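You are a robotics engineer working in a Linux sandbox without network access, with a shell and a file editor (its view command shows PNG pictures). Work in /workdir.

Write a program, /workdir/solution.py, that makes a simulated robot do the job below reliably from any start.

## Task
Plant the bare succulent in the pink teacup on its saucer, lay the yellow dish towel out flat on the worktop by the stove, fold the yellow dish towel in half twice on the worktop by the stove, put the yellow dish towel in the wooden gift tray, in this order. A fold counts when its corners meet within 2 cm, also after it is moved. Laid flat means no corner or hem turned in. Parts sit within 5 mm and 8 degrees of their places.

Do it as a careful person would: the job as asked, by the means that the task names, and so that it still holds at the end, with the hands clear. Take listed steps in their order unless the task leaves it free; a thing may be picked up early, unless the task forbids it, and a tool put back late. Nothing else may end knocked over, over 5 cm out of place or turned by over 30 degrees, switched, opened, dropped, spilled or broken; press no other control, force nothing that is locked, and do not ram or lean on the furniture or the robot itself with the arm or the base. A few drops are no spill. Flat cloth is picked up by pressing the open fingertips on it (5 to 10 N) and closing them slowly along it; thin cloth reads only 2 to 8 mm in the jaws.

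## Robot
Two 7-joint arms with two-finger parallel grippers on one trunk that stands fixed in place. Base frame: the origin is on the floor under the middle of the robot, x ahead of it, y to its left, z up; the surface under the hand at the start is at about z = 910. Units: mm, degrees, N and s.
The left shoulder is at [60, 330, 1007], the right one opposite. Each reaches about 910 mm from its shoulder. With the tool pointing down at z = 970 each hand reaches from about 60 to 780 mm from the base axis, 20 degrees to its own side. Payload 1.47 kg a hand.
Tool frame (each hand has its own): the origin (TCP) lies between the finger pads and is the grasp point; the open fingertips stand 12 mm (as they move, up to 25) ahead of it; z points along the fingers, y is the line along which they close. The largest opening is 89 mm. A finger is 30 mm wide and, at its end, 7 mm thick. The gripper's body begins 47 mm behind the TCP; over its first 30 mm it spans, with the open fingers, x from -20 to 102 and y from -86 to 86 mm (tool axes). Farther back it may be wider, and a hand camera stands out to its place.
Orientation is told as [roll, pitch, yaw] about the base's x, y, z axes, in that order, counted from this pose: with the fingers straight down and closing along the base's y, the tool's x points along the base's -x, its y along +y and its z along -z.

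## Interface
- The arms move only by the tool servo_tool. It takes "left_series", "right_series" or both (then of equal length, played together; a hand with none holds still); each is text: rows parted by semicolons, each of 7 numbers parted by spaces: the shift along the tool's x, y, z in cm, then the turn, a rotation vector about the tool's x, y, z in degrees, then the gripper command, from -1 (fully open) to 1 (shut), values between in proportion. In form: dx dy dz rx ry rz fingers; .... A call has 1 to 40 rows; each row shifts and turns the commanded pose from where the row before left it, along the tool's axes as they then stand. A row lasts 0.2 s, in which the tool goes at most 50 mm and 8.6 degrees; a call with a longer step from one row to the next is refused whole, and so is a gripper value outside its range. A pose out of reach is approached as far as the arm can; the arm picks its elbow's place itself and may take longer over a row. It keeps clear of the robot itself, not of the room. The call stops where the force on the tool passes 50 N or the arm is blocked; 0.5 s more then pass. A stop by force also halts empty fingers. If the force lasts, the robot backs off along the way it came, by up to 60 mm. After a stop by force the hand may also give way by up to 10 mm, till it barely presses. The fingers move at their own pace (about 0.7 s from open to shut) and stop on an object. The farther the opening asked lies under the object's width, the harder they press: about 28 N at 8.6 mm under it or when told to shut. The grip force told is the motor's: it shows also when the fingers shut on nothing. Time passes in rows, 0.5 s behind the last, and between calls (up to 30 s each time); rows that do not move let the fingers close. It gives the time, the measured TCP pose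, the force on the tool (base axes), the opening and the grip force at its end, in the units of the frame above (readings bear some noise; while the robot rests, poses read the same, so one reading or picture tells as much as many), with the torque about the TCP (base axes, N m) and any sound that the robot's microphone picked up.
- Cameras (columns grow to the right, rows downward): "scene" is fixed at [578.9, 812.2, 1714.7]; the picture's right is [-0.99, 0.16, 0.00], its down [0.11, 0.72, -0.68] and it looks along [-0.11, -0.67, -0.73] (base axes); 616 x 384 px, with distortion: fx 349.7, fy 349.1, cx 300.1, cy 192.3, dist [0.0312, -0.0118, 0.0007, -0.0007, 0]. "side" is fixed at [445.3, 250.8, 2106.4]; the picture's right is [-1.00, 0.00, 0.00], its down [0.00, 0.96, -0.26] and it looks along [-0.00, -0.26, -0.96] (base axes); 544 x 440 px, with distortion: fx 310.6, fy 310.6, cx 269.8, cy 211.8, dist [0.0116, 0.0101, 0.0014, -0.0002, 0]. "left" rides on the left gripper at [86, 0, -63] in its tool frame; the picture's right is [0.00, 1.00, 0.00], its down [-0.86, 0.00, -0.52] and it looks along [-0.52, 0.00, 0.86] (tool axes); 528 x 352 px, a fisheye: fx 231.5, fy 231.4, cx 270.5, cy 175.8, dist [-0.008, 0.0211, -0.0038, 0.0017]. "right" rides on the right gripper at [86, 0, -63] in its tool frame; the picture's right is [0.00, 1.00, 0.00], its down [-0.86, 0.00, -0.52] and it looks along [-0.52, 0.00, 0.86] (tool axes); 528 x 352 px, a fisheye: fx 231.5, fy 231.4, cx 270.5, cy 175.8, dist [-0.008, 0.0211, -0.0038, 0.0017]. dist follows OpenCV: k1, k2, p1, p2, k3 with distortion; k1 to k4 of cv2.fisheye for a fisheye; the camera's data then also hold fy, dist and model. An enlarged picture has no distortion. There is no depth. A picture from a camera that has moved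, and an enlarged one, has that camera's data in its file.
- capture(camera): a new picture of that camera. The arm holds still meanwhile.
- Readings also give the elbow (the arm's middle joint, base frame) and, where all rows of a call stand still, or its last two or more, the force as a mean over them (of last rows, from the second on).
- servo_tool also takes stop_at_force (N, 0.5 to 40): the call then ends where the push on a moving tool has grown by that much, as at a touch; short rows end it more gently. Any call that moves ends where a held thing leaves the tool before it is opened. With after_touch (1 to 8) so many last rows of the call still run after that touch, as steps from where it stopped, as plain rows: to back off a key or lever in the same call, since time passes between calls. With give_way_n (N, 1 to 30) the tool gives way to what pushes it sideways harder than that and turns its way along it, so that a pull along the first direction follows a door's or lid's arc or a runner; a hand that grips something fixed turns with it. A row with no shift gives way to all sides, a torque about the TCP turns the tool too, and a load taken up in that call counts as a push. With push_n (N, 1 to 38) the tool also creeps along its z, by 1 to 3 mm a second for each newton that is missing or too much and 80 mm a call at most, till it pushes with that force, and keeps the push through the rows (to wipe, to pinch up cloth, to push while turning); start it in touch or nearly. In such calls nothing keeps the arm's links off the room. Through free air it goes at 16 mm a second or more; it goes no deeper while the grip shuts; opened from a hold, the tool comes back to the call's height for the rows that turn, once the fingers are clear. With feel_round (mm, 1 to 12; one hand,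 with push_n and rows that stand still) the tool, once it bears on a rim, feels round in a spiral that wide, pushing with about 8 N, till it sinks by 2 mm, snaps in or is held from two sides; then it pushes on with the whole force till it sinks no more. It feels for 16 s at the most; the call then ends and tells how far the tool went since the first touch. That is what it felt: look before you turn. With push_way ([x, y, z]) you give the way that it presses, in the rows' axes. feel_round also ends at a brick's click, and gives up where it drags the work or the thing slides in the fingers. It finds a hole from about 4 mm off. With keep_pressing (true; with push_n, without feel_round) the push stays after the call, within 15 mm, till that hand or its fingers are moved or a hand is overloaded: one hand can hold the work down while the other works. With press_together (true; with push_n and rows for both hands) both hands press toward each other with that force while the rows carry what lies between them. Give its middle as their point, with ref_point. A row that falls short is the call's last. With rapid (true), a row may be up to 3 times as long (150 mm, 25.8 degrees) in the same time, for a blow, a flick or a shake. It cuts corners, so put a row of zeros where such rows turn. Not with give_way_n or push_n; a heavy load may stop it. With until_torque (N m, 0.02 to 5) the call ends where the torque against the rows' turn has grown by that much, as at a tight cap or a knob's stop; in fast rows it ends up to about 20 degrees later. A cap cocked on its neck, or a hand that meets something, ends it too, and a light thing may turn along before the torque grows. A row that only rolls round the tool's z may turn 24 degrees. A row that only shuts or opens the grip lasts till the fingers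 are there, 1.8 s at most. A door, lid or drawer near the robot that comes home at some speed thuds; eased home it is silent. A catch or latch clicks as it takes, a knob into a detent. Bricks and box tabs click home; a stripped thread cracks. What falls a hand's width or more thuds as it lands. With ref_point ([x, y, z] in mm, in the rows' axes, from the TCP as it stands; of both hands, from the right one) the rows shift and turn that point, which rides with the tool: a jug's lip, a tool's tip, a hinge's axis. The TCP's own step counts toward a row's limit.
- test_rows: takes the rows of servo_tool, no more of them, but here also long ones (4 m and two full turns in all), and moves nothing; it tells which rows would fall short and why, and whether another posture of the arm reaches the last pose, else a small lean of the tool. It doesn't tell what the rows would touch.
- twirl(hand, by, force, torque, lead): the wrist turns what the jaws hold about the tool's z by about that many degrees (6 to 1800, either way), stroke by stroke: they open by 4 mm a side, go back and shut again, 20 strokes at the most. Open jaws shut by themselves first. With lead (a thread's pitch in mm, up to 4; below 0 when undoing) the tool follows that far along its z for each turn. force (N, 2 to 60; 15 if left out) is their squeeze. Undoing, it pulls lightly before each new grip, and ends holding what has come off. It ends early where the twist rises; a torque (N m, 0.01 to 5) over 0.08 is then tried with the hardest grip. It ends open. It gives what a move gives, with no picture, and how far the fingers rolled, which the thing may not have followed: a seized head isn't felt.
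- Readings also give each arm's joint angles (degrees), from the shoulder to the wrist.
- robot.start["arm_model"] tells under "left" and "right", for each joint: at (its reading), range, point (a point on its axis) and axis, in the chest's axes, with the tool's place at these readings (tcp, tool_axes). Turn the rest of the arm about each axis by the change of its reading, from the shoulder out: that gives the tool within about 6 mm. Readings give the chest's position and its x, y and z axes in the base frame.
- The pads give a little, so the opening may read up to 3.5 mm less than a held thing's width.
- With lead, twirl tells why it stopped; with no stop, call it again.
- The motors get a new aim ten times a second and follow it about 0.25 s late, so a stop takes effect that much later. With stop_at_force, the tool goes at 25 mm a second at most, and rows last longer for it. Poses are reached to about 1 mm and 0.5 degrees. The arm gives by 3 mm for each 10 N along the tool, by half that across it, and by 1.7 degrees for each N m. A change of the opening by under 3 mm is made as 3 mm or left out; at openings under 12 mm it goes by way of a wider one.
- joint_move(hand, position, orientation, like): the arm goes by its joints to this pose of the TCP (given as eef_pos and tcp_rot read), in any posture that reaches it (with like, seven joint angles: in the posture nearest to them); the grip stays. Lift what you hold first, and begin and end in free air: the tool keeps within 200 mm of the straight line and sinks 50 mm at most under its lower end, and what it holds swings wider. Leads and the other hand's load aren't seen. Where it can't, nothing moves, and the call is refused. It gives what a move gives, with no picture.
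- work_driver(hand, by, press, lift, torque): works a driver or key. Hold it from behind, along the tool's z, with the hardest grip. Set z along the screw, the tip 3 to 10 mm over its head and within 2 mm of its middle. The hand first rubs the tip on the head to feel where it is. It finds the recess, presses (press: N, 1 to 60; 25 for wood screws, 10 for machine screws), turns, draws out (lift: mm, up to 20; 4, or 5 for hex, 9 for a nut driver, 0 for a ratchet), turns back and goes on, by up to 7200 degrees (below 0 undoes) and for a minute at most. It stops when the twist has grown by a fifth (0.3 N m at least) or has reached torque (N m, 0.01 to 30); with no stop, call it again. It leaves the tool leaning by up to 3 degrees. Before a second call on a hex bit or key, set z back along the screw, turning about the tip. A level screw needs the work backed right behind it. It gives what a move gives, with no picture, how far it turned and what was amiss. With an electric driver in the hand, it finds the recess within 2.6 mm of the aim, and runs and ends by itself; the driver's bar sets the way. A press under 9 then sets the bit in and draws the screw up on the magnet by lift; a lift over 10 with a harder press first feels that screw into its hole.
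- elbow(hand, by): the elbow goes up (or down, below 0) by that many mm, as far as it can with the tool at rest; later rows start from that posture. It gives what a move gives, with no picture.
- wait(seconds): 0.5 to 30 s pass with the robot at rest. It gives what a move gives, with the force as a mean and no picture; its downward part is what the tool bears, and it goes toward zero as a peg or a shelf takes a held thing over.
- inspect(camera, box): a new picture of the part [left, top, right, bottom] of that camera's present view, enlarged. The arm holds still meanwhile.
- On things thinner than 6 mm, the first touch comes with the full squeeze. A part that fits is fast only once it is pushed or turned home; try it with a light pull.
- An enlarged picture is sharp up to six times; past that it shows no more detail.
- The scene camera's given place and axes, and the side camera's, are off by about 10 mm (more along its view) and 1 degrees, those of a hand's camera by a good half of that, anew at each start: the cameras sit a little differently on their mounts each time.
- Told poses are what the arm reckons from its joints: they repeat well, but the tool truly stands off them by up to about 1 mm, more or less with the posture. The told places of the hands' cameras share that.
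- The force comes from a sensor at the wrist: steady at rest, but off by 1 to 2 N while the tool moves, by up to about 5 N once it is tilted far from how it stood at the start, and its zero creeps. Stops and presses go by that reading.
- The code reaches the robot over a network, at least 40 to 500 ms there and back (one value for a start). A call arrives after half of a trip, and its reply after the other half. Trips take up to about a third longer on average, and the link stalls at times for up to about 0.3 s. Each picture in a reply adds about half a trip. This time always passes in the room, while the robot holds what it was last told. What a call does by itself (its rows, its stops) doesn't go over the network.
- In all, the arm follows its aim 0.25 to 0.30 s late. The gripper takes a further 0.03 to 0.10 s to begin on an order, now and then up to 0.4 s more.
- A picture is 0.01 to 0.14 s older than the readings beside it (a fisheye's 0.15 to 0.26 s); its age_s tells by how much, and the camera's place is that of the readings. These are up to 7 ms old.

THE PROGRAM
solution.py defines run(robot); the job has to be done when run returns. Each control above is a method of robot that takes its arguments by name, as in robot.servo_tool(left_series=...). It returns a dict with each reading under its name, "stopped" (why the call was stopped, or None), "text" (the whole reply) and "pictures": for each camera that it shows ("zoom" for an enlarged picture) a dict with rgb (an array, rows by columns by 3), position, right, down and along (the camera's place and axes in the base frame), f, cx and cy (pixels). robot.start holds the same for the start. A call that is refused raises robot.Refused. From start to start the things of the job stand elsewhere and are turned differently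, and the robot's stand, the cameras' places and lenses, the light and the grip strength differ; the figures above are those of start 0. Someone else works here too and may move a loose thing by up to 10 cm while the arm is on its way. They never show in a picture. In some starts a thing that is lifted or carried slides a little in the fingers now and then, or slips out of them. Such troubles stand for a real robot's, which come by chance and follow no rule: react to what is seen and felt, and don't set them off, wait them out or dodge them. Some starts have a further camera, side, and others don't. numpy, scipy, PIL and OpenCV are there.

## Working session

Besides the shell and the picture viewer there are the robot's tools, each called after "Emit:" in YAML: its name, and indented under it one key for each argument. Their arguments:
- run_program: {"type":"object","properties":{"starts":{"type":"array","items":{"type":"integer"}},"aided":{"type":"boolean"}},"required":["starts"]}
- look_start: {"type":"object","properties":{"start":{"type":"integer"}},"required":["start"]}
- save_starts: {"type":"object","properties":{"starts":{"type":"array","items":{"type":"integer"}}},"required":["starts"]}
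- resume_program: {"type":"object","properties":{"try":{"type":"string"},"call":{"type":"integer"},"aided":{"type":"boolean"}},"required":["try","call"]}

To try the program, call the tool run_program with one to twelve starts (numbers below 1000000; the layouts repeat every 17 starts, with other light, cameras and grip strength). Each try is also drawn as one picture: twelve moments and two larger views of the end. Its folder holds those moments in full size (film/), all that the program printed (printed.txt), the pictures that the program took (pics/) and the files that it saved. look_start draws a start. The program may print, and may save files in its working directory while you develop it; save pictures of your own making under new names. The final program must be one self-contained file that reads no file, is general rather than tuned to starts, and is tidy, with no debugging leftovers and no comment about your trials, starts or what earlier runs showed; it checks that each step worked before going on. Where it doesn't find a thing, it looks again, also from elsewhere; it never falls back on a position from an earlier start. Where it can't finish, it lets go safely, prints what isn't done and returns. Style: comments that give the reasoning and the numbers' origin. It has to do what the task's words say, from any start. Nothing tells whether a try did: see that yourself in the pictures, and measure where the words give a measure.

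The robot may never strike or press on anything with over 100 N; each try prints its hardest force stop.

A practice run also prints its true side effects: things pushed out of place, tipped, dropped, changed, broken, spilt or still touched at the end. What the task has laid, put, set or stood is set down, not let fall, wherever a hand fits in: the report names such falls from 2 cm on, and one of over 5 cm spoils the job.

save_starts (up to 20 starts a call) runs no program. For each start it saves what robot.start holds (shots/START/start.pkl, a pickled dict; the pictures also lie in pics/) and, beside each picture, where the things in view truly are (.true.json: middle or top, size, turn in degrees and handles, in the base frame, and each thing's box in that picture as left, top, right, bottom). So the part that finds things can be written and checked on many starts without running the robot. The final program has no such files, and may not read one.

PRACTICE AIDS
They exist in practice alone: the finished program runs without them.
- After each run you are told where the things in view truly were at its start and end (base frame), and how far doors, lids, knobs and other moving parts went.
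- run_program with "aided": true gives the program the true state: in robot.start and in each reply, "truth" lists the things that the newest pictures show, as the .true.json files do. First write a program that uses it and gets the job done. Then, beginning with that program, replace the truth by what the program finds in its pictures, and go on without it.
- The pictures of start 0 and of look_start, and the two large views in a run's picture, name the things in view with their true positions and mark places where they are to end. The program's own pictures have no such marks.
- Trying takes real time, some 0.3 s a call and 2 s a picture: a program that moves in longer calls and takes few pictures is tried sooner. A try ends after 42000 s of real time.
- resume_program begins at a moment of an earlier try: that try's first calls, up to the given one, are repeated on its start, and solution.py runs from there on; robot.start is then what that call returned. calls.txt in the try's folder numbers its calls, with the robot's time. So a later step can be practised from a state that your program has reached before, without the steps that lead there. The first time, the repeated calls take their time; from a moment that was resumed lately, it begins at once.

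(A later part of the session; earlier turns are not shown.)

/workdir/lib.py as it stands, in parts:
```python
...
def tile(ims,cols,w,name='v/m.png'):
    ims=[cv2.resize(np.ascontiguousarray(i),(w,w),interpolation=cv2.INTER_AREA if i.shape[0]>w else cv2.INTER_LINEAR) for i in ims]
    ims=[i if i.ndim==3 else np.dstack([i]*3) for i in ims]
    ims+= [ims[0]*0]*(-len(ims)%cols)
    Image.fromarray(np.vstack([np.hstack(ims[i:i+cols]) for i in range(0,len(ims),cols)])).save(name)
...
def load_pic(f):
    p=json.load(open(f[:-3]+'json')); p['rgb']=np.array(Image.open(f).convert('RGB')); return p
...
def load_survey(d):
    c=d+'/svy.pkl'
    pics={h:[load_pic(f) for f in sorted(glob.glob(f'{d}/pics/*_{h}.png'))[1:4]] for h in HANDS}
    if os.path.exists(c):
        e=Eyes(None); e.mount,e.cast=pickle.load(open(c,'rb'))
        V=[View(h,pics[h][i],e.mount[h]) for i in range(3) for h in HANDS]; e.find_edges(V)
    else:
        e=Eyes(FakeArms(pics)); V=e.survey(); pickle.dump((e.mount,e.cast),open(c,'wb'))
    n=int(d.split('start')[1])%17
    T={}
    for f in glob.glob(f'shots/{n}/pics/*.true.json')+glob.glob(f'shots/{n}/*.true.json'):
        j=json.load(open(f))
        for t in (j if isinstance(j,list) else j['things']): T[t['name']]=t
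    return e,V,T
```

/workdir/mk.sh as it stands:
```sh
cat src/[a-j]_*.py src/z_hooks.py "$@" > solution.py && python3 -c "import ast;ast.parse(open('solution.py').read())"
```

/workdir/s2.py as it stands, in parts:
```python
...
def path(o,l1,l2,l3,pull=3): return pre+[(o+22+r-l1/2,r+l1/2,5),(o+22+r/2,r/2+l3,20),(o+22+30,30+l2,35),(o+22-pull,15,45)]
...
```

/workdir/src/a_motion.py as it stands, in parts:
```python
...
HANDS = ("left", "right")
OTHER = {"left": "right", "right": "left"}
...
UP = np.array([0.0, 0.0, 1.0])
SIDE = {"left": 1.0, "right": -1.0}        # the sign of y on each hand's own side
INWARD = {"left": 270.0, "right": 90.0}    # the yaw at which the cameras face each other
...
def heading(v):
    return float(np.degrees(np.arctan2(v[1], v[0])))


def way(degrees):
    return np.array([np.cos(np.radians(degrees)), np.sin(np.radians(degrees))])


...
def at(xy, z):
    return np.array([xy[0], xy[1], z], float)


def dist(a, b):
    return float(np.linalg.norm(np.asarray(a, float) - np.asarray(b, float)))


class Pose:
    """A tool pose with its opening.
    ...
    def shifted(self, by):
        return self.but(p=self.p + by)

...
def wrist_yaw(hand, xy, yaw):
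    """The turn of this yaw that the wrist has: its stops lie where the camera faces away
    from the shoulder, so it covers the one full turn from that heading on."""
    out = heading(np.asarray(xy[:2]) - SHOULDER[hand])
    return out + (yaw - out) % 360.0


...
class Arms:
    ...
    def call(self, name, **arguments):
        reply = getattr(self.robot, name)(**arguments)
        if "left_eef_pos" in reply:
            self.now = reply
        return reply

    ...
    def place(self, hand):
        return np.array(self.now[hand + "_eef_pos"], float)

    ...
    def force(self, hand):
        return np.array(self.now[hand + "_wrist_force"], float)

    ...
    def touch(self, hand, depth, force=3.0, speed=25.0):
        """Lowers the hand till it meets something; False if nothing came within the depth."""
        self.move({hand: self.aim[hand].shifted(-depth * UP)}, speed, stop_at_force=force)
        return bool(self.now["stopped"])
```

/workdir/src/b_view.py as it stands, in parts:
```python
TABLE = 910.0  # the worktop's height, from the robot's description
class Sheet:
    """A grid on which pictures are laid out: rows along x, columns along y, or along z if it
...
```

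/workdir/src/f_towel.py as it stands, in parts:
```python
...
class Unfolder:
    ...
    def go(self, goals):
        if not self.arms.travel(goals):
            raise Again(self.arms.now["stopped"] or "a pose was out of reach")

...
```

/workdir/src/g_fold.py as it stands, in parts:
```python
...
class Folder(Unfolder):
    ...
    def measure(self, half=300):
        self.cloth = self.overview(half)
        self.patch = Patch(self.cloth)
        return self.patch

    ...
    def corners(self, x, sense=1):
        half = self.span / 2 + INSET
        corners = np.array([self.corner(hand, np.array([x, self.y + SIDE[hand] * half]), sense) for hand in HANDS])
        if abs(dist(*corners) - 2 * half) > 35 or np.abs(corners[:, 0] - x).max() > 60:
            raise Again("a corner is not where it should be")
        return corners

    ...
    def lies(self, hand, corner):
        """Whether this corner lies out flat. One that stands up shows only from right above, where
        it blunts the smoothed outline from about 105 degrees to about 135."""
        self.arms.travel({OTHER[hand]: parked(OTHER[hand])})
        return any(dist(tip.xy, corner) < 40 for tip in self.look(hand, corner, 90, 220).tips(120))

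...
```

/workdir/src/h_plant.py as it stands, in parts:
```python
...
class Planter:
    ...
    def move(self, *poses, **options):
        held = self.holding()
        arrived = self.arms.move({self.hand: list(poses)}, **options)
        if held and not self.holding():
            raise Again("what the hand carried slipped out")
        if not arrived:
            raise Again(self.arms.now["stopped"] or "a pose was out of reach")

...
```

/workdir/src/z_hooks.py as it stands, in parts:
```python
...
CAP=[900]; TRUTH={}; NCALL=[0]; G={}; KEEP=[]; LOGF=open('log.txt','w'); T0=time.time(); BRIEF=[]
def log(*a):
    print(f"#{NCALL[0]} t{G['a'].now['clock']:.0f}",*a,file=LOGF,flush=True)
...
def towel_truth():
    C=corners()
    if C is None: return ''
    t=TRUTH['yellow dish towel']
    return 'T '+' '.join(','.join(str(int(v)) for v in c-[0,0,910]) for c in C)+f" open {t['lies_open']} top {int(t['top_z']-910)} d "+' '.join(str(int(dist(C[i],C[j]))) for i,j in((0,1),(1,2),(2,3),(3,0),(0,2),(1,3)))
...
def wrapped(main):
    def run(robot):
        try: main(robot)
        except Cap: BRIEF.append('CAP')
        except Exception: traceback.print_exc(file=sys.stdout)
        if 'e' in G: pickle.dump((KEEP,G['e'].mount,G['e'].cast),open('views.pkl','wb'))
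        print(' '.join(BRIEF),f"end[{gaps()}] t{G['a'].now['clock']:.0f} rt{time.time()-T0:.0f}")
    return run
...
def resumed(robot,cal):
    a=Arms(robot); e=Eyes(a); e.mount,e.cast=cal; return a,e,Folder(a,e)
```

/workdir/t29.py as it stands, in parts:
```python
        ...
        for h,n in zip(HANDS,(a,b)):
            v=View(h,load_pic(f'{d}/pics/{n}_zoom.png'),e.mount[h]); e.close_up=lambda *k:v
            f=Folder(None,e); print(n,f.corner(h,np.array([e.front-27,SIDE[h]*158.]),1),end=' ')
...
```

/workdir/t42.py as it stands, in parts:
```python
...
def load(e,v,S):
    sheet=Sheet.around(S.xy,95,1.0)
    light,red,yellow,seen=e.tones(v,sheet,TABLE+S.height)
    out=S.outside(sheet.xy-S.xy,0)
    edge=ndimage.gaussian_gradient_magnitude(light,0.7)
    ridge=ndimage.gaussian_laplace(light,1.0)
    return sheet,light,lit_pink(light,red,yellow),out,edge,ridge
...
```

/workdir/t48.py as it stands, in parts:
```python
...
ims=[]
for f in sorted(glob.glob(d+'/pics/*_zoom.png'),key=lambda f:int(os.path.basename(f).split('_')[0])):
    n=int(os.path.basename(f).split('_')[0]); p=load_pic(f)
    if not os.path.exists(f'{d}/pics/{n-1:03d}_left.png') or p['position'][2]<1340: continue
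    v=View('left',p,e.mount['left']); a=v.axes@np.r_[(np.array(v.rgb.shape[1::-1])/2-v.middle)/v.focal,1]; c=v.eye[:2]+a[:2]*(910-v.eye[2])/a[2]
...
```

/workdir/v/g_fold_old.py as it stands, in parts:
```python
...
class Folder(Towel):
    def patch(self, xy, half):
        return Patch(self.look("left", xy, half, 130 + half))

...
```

View /workdir/v/a.png

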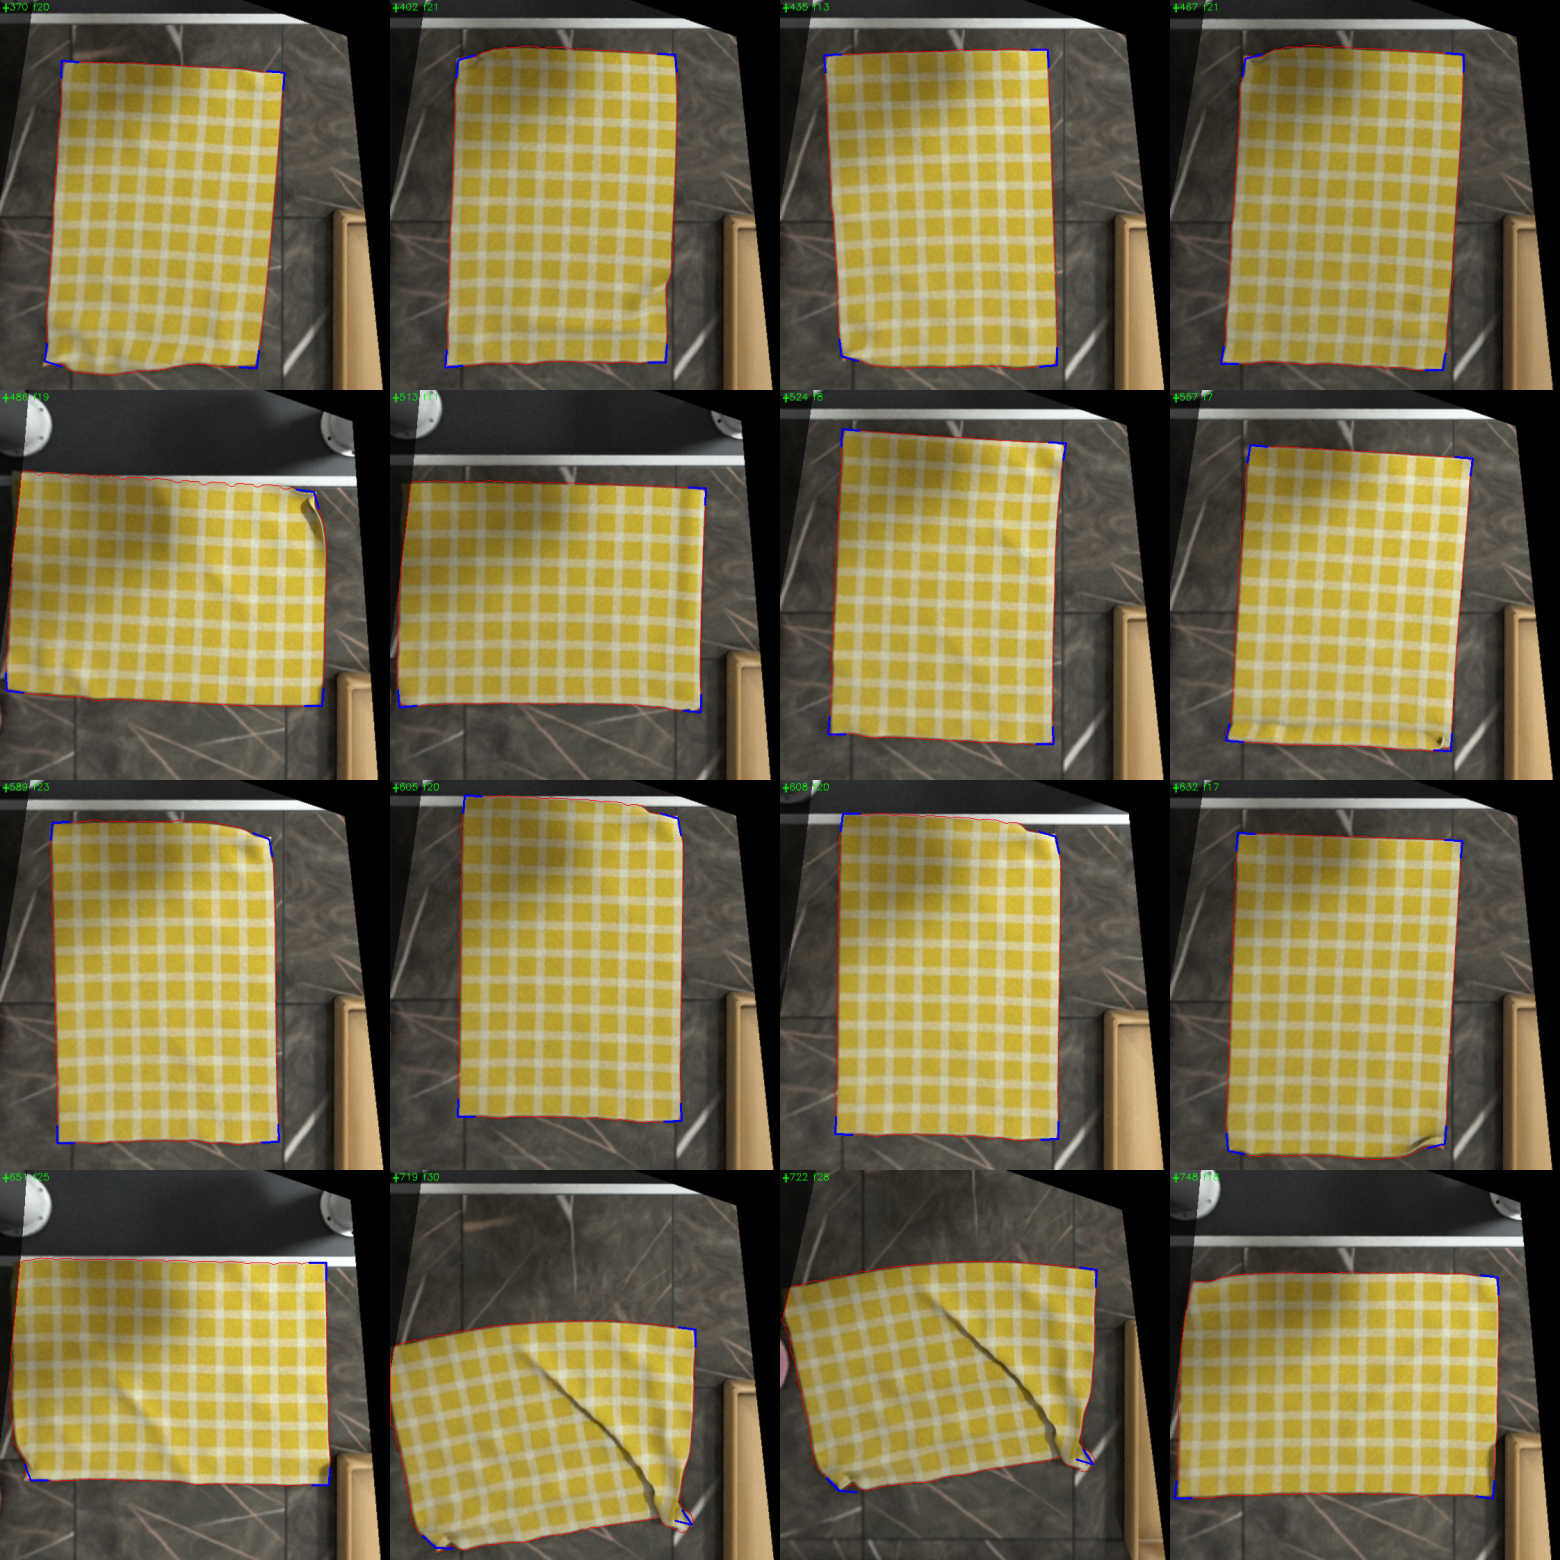

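View /workdir/v/b.png

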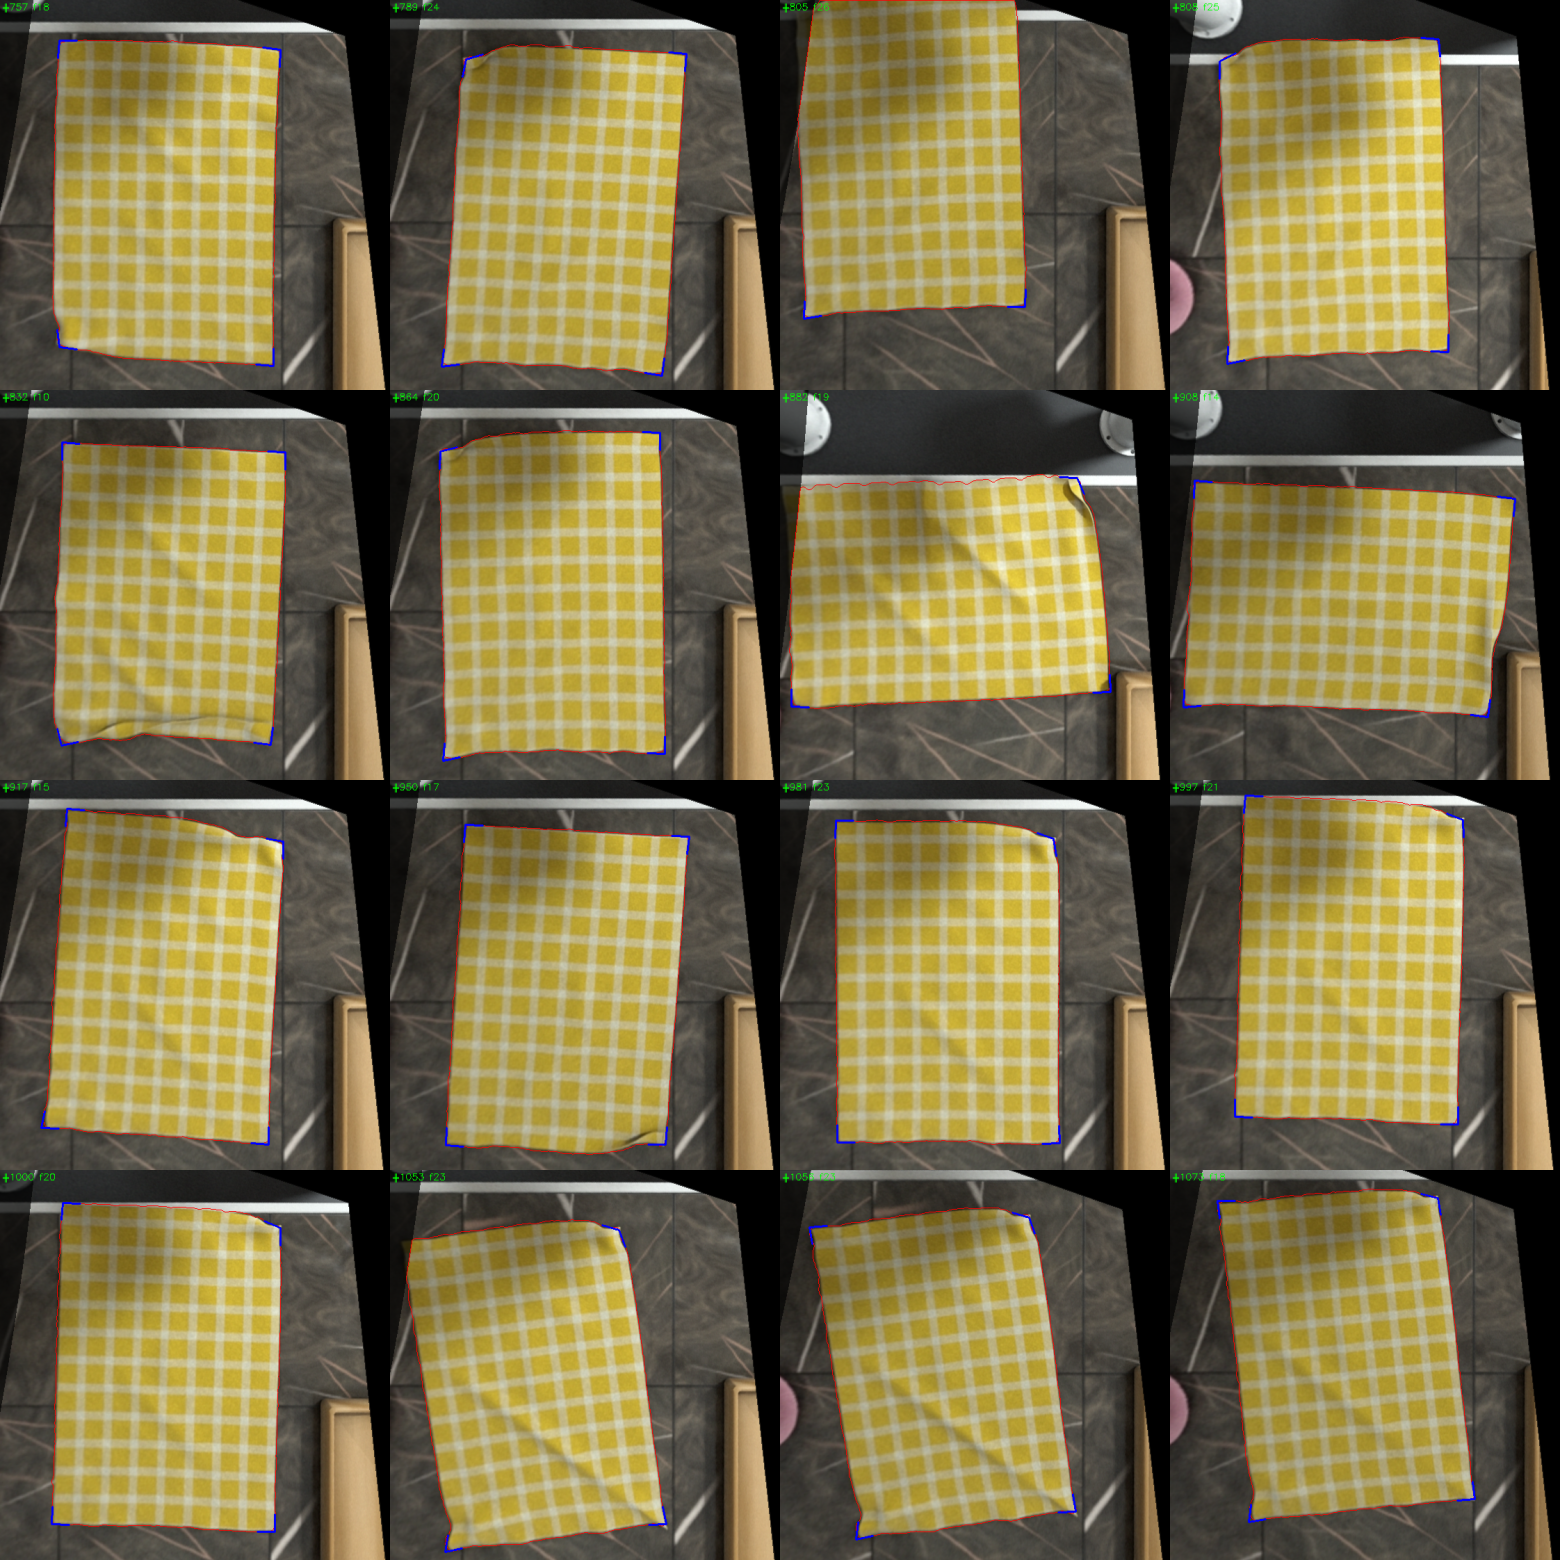

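```bash
cd /workdir && cat > t49.py <<'EOF'
from lib import *
import sys
d=sys.argv[1]
e,V,T=load_survey(d); e.cast=pickle.load(open(d+'/svy.pkl','rb'))[1]
ims=[]
for f in sorted(glob.glob(d+'/pics/*_zoom.png'),key=lambda f:int(os.path.basename(f).split('_')[0])):
    n=int(os.path.basename(f).split('_')[0]); p=load_pic(f)
    if n<int(sys.argv[2]) or p['position'][2]>1250: continue
    h='left' if os.path.exists(f'{d}/pics/{n-1:03d}_left.png') else 'right'
    im=p['rgb'].copy(); cv2.putText(im,f'{n}{h[0]} {p["position"][0]:.0f}',(5,30),0,1,(255,0,0),2); ims.append(im)
print(len(ims),ims[0].shape)
tile(ims[:36],6,260,'v/a.png'); tile(ims[36:72],6,260,'v/b.png')
EOF
python3 t49.py runs/073_start91 300
```

```text
88 (528, 528, 3)
```

View /workdir/v/a.png

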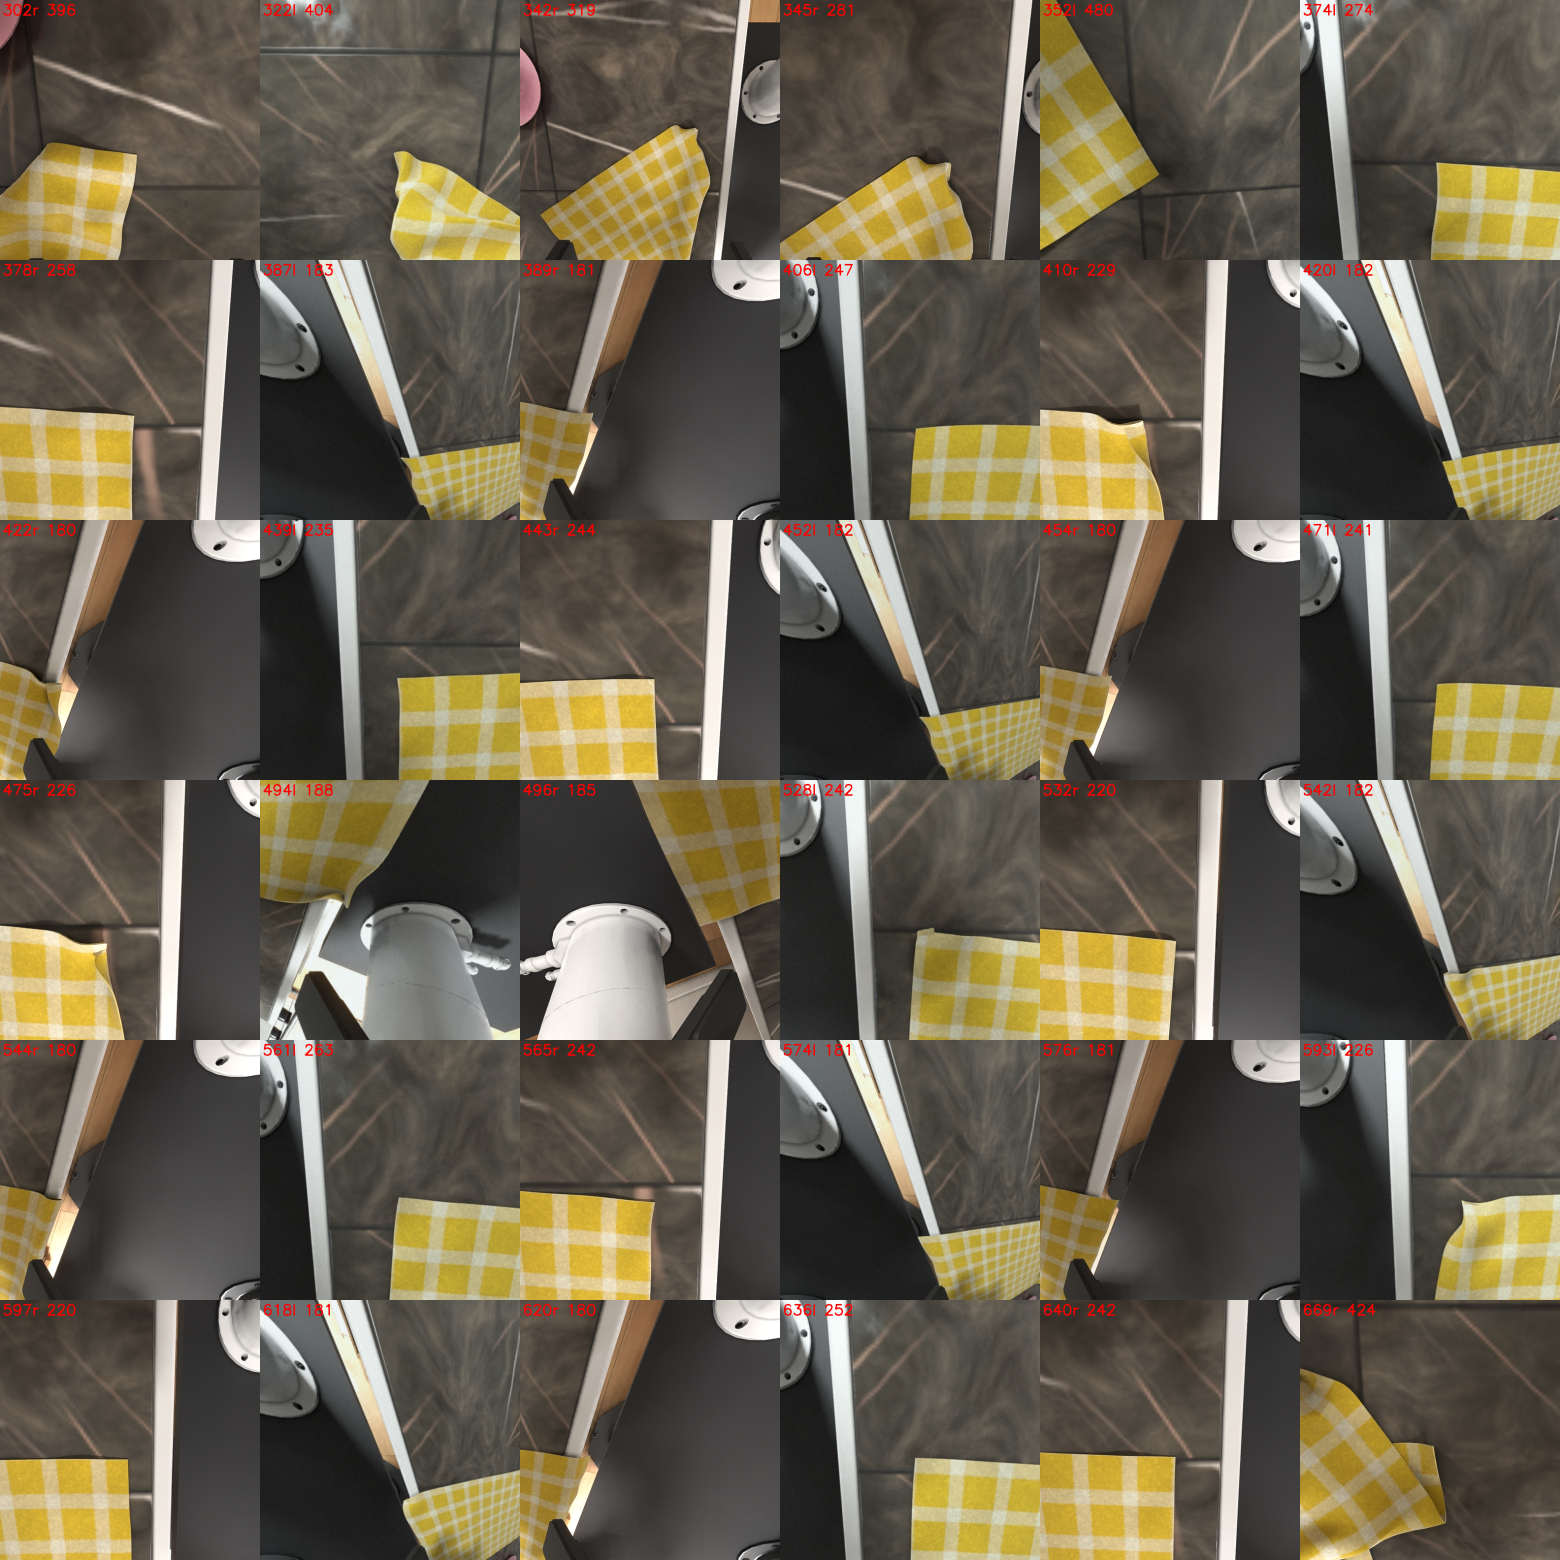

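```bash
cd /workdir && python3 - <<'EOF'
from lib import *
d='runs/073_start91/pics/'
ims=[]
for n,(x,y) in {322:(290,330),345:(310,340),410:(190,340),475:(190,340),528:(290,330),593:(340,360),422:(110,350),494:(160,230),618:(230,400)}.items():
    im=np.array(Image.open(d+f'{n}_zoom.png').convert('RGB')); im=im[max(y-100,0):y+100,max(x-100,0):x+100]; im=cv2.resize(im,(500,500),interpolation=cv2.INTER_CUBIC); cv2.putText(im,str(n),(5,30),0,1,(255,0,0),2); ims.append(im)
tile(ims,3,480,'v/a.png')
EOF
sed -n 225,330p runs/073_start91/calls.txt | cut -c1-110 | awk 'NR%1==0' | head -5
```

```text
225 476.7 s servo_tool
226 477.8 s servo_tool
227 480.9 s servo_tool
228 485.3 s servo_tool
229 486.7 s servo_tool
```

View /workdir/v/a.png

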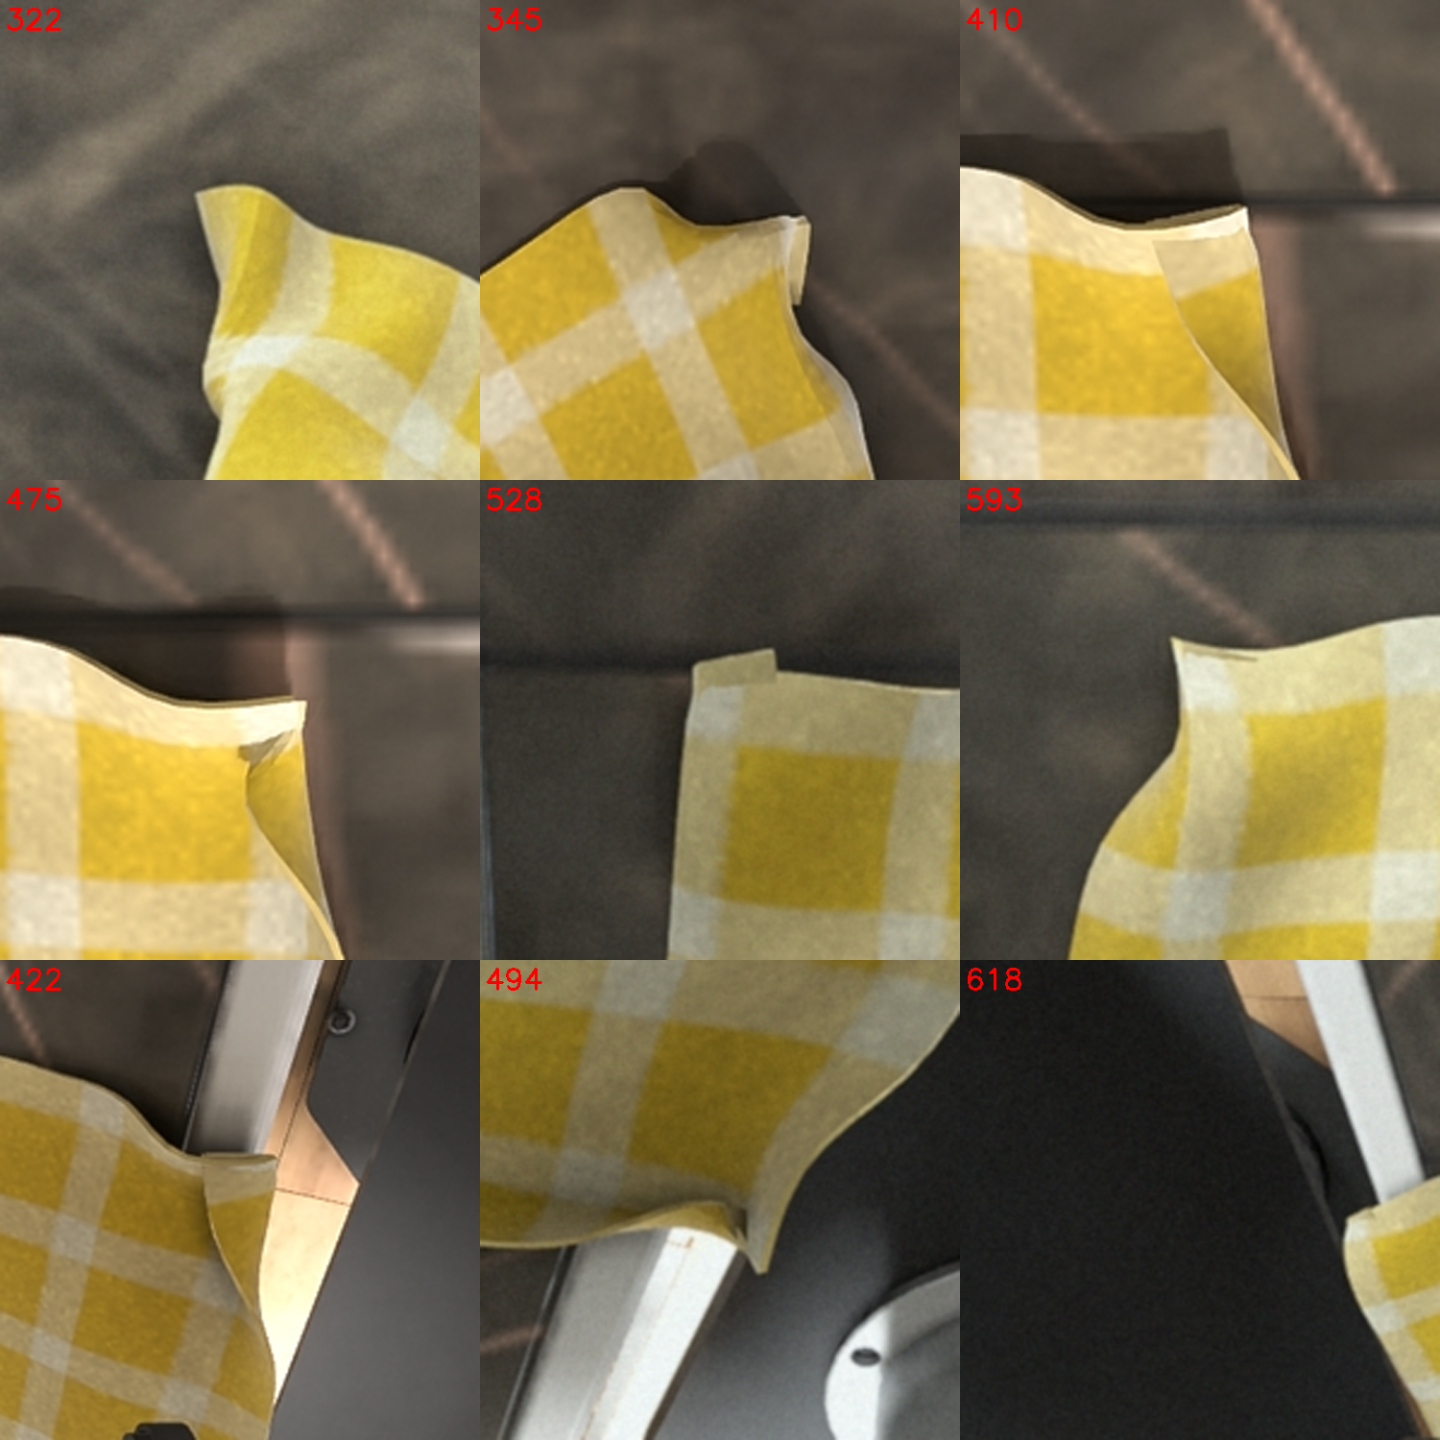

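```bash
cd /workdir && cat runs/073_start91/pics/402_zoom.json; echo; grep -n -E "inspect" runs/073_start91/calls.txt | sed -n 28,62p | tr '\n' ';'; echo; ls runs/073_start91/pics | grep zoom | sort -n | sed -n 28,62p | tr '\n' ' '; grep -l resumed src/e*.py; python3 -c "
import pickle;print(pickle.load(open('runs/073_start91/svy.pkl','rb')))"
```

```text
{"position": [327.7, 104.8, 1368.4], "right": [0.9649, -0.01, 0.2622], "down": [-0.133, -0.88, 0.4561], "along": [0.2263, -0.475, -0.8504], "f": 326.1, "cx": 270.5, "cy": 391.9, "age_s": 0.205}
222:222 467.9 s inspect;239:239 508.7 s inspect;242:242 511.0 s inspect;246:246 516.6 s inspect;257:257 545.0 s inspect;260:260 548.3 s inspect;276:276 589.8 s inspect;279:279 593.0 s inspect;290:290 628.1 s inspect;297:297 643.2 s inspect;300:300 646.2 s inspect;307:307 667.0 s inspect;323:323 710.4 s inspect;327:327 715.0 s inspect;331:331 722.0 s inspect;340:340 741.4 s inspect;342:342 742.6 s inspect;354:354 775.7 s inspect;358:358 780.4 s inspect;362:362 786.8 s inspect;371:371 805.6 s inspect;373:373 806.7 s inspect;385:385 839.5 s inspect;389:389 844.0 s inspect;393:393 850.3 s inspect;402:402 868.3 s inspect;404:404 869.4 s inspect;416:416 902.3 s inspect;420:420 907.8 s inspect;424:424 914.8 s inspect;434:434 941.2 s inspect;442:442 959.9 s inspect;444:444 960.9 s inspect;460:460 1007.9 s inspect;470:470 1032.4 s inspect;
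115_zoom.png 118_zoom.json 118_zoom.png 122_zoom.json 122_zoom.png 140_zoom.json 140_zoom.png 170_zoom.json 170_zoom.png 173_zoom.json 173_zoom.png 177_zoom.json 177_zoom.png 189_zoom.json 189_zoom.png 195_zoom.json 195_zoom.png 216_zoom.json 216_zoom.png 219_zoom.json 219_zoom.png 235_zoom.json 235_zoom.png 240_zoom.json 240_zoom.png 256_zoom.json 256_zoom.png 261_zoom.json 261_zoom.png 279_zoom.json 279_zoom.png 282_zoom.json 282_zoom.png 287_zoom.json 287_zoom.png src/e30.py
src/e31.py
src/e32.py
({'left': array([ 2.01084375,  0.24294331, 12.20042238, -0.16309072,  0.41362394,
       -0.18976419]), 'right': array([ 4.56156277,  4.05868799, -5.21846428,  0.29270213, -0.13497112,
        0.02749704])}, {'left': array([ 0.05129329,  0.        , -0.11122564]), 'right': array([ 0.11583182,  0.        , -0.13657554])})
```

```bash
cd /workdir && paste <(grep inspect runs/073_start91/calls.txt | cut -d' ' -f1-2) <(ls runs/073_start91/pics | grep zoom.png | sort -n) | sed -n 30,56p | tr '\n' ';'; echo; cat src/e32.py | head -30; python3 -c "
from lib import *
e,V,T=load_survey('runs/073_start91'); print(e.front,e.wall)"
```

```text
242 511.0	282_zoom.png;246 516.6	287_zoom.png;257 545.0	299_zoom.png;260 548.3	302_zoom.png;276 589.8	319_zoom.png;279 593.0	322_zoom.png;290 628.1	334_zoom.png;297 643.2	342_zoom.png;300 646.2	345_zoom.png;307 667.0	352_zoom.png;323 710.4	370_zoom.png;327 715.0	374_zoom.png;331 722.0	378_zoom.png;340 741.4	387_zoom.png;342 742.6	389_zoom.png;354 775.7	402_zoom.png;358 780.4	406_zoom.png;362 786.8	410_zoom.png;371 805.6	420_zoom.png;373 806.7	422_zoom.png;385 839.5	435_zoom.png;389 844.0	439_zoom.png;393 850.3	443_zoom.png;402 868.3	452_zoom.png;404 869.4	454_zoom.png;416 902.3	467_zoom.png;420 907.8	471_zoom.png;
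CAP[0]=1000
def main(robot):
    a,eyes,tw=resumed(robot,CAL)
    tray=Tray(a,eyes,()) if False else Tray.__new__(Tray)
    Thing.__init__(tray,"gift tray", wood, 40, (160, 125)); tray.arms,tray.eyes=a,eyes; tray.xy=np.array([600.,330]); tray.home=np.array([552.,305]),-27.
    a.call('capture',camera='scene'); m=corners()[:,:2].mean(0)
    tw.slide({h:Pose(at(m+(-100,SIDE[h]*110),TABLE+42),INWARD[h]) for h in HANDS},m,0,m+(40,0)); tw.xy=m+(40,0)
    pack_towel(tw,tray,['x'])
run=wrapped(main)
192.5 823.0
```

```bash
cd /workdir && cat > src/cal91.py <<'EOF'

CAL=({'left': np.array([2.01,0.24,12.2,-0.163,0.414,-0.19]),'right': np.array([4.56,4.06,-5.22,0.293,-0.135,0.027])},{'left': np.array([0.051,0,-0.111]),'right': np.array([0.116,0,-0.137])})
def begin(robot):
    a,e,F=resumed(robot,CAL); e.front,e.wall=195.,823.; e.worktop=Sheet((e.front+5,-850),(e.wall,800),3.0); F.xy=np.array([460.,0]); F.lane=0
    CAP[0]=a.now['clock']+600
    return a,e,F
EOF
cat > src/e44.py <<'EOF'

def main(robot):
    a,e,F=begin(robot)
    F.measure(); print(F.patch.flaw,towel_truth())
    for h,c in zip(HANDS,F.patch.hems[0]): F.lies(h,c)
run=wrapped(main)
EOF
sh mk.sh src/cal91.py src/e44.py
```

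```text
(no output)
```

Emit:
resume_program:
  try: "073_start91"
  call: 354
  aided: true

```text
start 91: the program ran to its end; ended at 791 s after 12 calls; force stops 0; side effects: none; picture: runs/074_start91/film.png
truly, at the start (base frame, mm): small pink saucer middle [573.0, -280.0, 919.0], turned -95.0 degrees; pink teacup middle [707.0, -235.0, 936.0], turned 177.0 degrees; bare succulent middle [765.0, -419.0, 945.0], turned -141.0 degrees; yellow dish towel middle [598.0, -93.0, 933.0], its own corners [[492.0, 3.0, 922.0], [610.0, -12.0, 911.0], [667.0, -211.0, 911.0], [542.0, -77.0, 965.0]], 23% lying open; worktop by the stove top [510.0, -100.0, 910.0], turned -90.0 degrees; tray top [552.0, 306.0, 917.0], turned -117.0 degrees; green trellis dome middle [308.0, -650.0, 948.0], turned -90.0 degrees; sweet pea seedling middle [257.0, -770.0, 951.0], turned -90.0 degrees; sweet pea seedling middle [257.0, -842.0, 951.0], turned -90.0 degrees; old red saucepan middle [402.0, -775.0, 962.0], turned -90.0 degrees; blue trellis hoop middle [526.0, -650.0, 918.0], turned -90.0 degrees; sweet pea seedling middle [257.0, -914.0, 951.0], turned -90.0 degrees; wooden gift tray middle [552.0, 306.0, 930.0], turned -117.0 degrees; beaded cane middle [462.0, -995.0, 1060.0], turned -90.0 degrees; yellow ball finial middle [252.0, -982.0, 929.0], turned -90.0 degrees; beaded cane middle [462.0, -1045.0, 1060.0], turned -90.0 degrees
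truly, at the end (base frame, mm): small pink saucer middle [533.0, -289.0, 919.0], turned -96.0 degrees; pink teacup middle [527.0, -284.0, 941.0], turned 130.0 degrees; bare succulent middle [532.0, -292.0, 962.0], turned -128.0 degrees; yellow dish towel middle [464.0, 9.0, 912.0], its own corners [[686.0, -153.0, 921.0], [685.0, 156.0, 911.0], [248.0, 169.0, 911.0], [269.0, -134.0, 922.0]], 98% lying open; worktop by the stove top [510.0, -100.0, 910.0], turned -90.0 degrees; tray top [634.0, 365.0, 917.0], turned -90.0 degrees
truly, parts that move: left back unit cupboard door turns from 0 (shut) to 94 (open) degrees: 0 at the start, 0 to 0 on the way, 0 at the end; cooker oven dial turns from 0 (shut) to 260 (open) degrees: 0 at the start, 0 to 0 on the way, 0 at the end
21.6233723556247 T 686,-153,11 685,156,1 248,169,1 269,-134,12 open 0.98 top 19 d 309 437 303 417 543 507
liesl245:1 liesr230:1 end[] t790 rt1886
```

```bash
cd /workdir && cat > src/e44.py <<'EOF'

def stroke(self, hand, corner, angle=45, z=0.0, inset=0.0):
    arms, other = self.arms, OTHER[hand]
    u = way(-self.patch.slant - SIDE[hand] * angle)
    d = way(-self.patch.slant - SIDE[hand] * 45)
    corner = corner + inset * way(-self.patch.slant - SIDE[hand] * 90)
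    yaw = wrist_yaw(hand, corner, heading(u) - SIDE[hand] * 90)
    self.go({hand: Pose(at(corner + 75 * u, TABLE + 55), yaw, width=0),
             other: Pose(at(corner + 300 * d, TABLE + 42), INWARD[other] + SIDE[other] * 45)})
    arms.touch(other, 40); arms.move({other: arms.aim[other].shifted(-4 * UP)})
    arms.touch(hand, 40)
    log('F',arms.force(hand),arms.force(other),arms.place(hand))
    for k in range(3):
        arms.move({hand: arms.aim[hand].shifted(at(-28 * u, z*(k==0)))}, speed=30)
        arms.call('capture',camera=other)
        log('F',arms.force(hand),arms.force(other),arms.place(hand),towel_truth())
    arms.move({h: arms.aim[h].shifted(50 * UP) for h in HANDS})
def main(robot):
    a,e,F=begin(robot)
    F.measure(); print(F.patch.flaw,towel_truth())
    for kw in ({},dict(angle=0,inset=20),dict(angle=90)):
        stroke(F,'right',F.patch.hems[0][1],**kw)
        F.measure(); print(kw,F.patch.flaw,towel_truth())
        F.lies('right',F.patch.hems[0][1])
        if dist(corners()[3],corners()[0])>432: break
run=wrapped(main)
EOF
sh mk.sh src/cal91.py src/e44.py
```

```text
(no output)
```

Emit:
resume_program:
  try: "073_start91"
  call: 354
  aided: true

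```text
start 91: the program ran to its end; ended at 889 s after 66 calls; force stops 0; side effects: none; picture: runs/075_start91/film.png
truly, at the start (base frame, mm): small pink saucer middle [573.0, -280.0, 919.0], turned -95.0 degrees; pink teacup middle [707.0, -235.0, 936.0], turned 177.0 degrees; bare succulent middle [765.0, -419.0, 945.0], turned -141.0 degrees; yellow dish towel middle [598.0, -93.0, 933.0], its own corners [[492.0, 3.0, 922.0], [610.0, -12.0, 911.0], [667.0, -211.0, 911.0], [542.0, -77.0, 965.0]], 23% lying open; worktop by the stove top [510.0, -100.0, 910.0], turned -90.0 degrees; tray top [552.0, 306.0, 917.0], turned -117.0 degrees; green trellis dome middle [308.0, -650.0, 948.0], turned -90.0 degrees; sweet pea seedling middle [257.0, -770.0, 951.0], turned -90.0 degrees; sweet pea seedling middle [257.0, -842.0, 951.0], turned -90.0 degrees; old red saucepan middle [402.0, -775.0, 962.0], turned -90.0 degrees; blue trellis hoop middle [526.0, -650.0, 918.0], turned -90.0 degrees; sweet pea seedling middle [257.0, -914.0, 951.0], turned -90.0 degrees; wooden gift tray middle [552.0, 306.0, 930.0], turned -117.0 degrees; beaded cane middle [462.0, -995.0, 1060.0], turned -90.0 degrees; yellow ball finial middle [252.0, -982.0, 929.0], turned -90.0 degrees; beaded cane middle [462.0, -1045.0, 1060.0], turned -90.0 degrees
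truly, at the end (base frame, mm): small pink saucer middle [533.0, -289.0, 919.0], turned -96.0 degrees; pink teacup middle [527.0, -284.0, 941.0], turned 130.0 degrees; bare succulent middle [532.0, -292.0, 962.0], turned -128.0 degrees; yellow dish towel middle [405.0, -36.0, 911.0], its own corners [[593.0, -221.0, 921.0], [650.0, 84.0, 911.0], [211.0, 132.0, 911.0], [198.0, -160.0, 924.0]], 94% lying open; worktop by the stove top [510.0, -100.0, 910.0], turned -90.0 degrees; tray top [634.0, 365.0, 917.0], turned -90.0 degrees
truly, parts that move: middle back unit cupboard door turns from 0 (shut) to 94 (open) degrees: 0 at the start, 0 to 0 on the way, 0 at the end
22.22351344503132 T 686,-153,11 685,156,1 248,169,1 269,-134,12 open 0.98 top 19 d 309 437 303 417 543 507
{} 17.334541858178312 T 636,-189,12 647,121,1 206,114,1 223,-180,12 open 0.96 top 19 d 310 441 294 413 526 520
{'angle': 0, 'inset': 20} 21.744975775276497 T 592,-221,12 650,83,1 215,137,1 185,-154,-2 open 0.95 top 13 d 309 438 292 412 520 521
{'angle': 90} 19.773512220589105 T 593,-221,11 650,84,1 211,132,1 198,-160,14 open 0.94 top 16 d 310 441 292 399 520 513
liesr187:1 liesr159:1 liesr165:1 end[] t887 rt163
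```

```bash
cd /workdir && grep -E " F |STOP|SHORT" runs/075_start91/log.txt | cut -c1-200; python3 - <<'EOF'
from lib import *
fs=sorted(glob.glob('runs/075_start91/pics/*.png')); print([f[-13:] for f in fs])
ims=[np.array(Image.open(f).convert('RGB')) for f in fs if 'zoom' in f]
tile(ims[:8],4,390,'v/a.png')
EOF
```

```text
#8 t788 F [0.8 1.6 1.1] [0.5 0.7 1.8] [284.1 -92.2 935.7]
#10 t790 F [1.2 1.4 0.9] [0.3 0.7 1.6] [ 263.8 -111.2  936. ] T 683,-157,10 686,155,1 247,165,1 264,-140,12 open 1.0 top 19 d 312 439 305 419 542 515
#12 t793 F [2.2 2.6 2.7] [-0.4  0.   1.6] [ 243.5 -130.   935.9] T 662,-169,11 685,140,1 239,147,1 247,-153,13 open 0.97 top 17 d 310 446 300 415 528 527
#14 t795 F [2.2 2.4 1.5] [-0.6 -0.3  1.4] [ 222.  -148.4  936. ] T 640,-185,12 666,123,1 221,129,1 226,-171,13 open 0.95 top 17 d 309 445 300 414 523 529
#30 t824 F [0.3 0.7 1.7] [0.5 0.6 1.4] [ 263.1 -166.9  936.1]
#32 t826 F [2.1 1.4 2.4] [0.  0.  1.5] [ 235.4 -165.9  936. ] T 613,-207,12 648,98,1 210,124,1 198,-172,9 open 0.96 top 19 d 307 438 296 416 521 524
#34 t828 F [1.6 1.1 1.4] [0.  0.  1.4] [ 206.9 -163.8  936.1] T 594,-218,12 648,84,1 213,130,1 181,-164,-2 open 0.95 top 14 d 306 437 295 416 516 528
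#36 t831 F [0.6 1.1 0.1] [0.2 0.6 1.5] [ 179.3 -162.3  935.3] T 592,-221,12 650,83,1 216,135,1 184,-153,-3 open 0.94 top 15 d 309 437 289 413 517 522
#49 t860 F [0.3 1.  0.6] [0.  0.1 7.4] [173.  -77.7 924.6]
#51 t862 F [0.8 1.3 0.5] [0.1 0.5 7.5] [ 167.4 -104.6  924.8] T 592,-221,12 650,83,1 207,133,1 190,-161,7 open 0.95 top 12 d 309 445 294 406 523 520
#53 t864 F [1.  1.4 0.7] [0.  0.  7.4] [ 162.5 -132.3  925.4] T 592,-221,12 650,83,1 205,130,1 195,-155,18 open 0.94 top 24 d 309 447 285 402 522 513
#55 t866 F [ 0.5  0.9 -0.1] [0.  0.4 7.7] [ 157.1 -160.1  924.3] T 593,-221,11 650,84,1 212,132,1 198,-160,14 open 0.94 top 16 d 310 440 292 399 519 513
['/404_zoom.png', '/407_left.png', '/408_zoom.png', '/414_left.png', '/416_left.png', '/418_left.png', '/422_left.png', '/423_zoom.png', '/425_left.png', '/426_zoom.png', '429_right.png', '/430_zoom.png', '/437_left.png', '/439_left.png', '/441_left.png', '/445_left.png', '/446_zoom.png', '449_right.png', '/450_zoom.png', '/457_left.png', '/459_left.png', '/461_left.png', '/467_left.png', '/468_zoom.png', '471_right.png', '/472_zoom.png']
```

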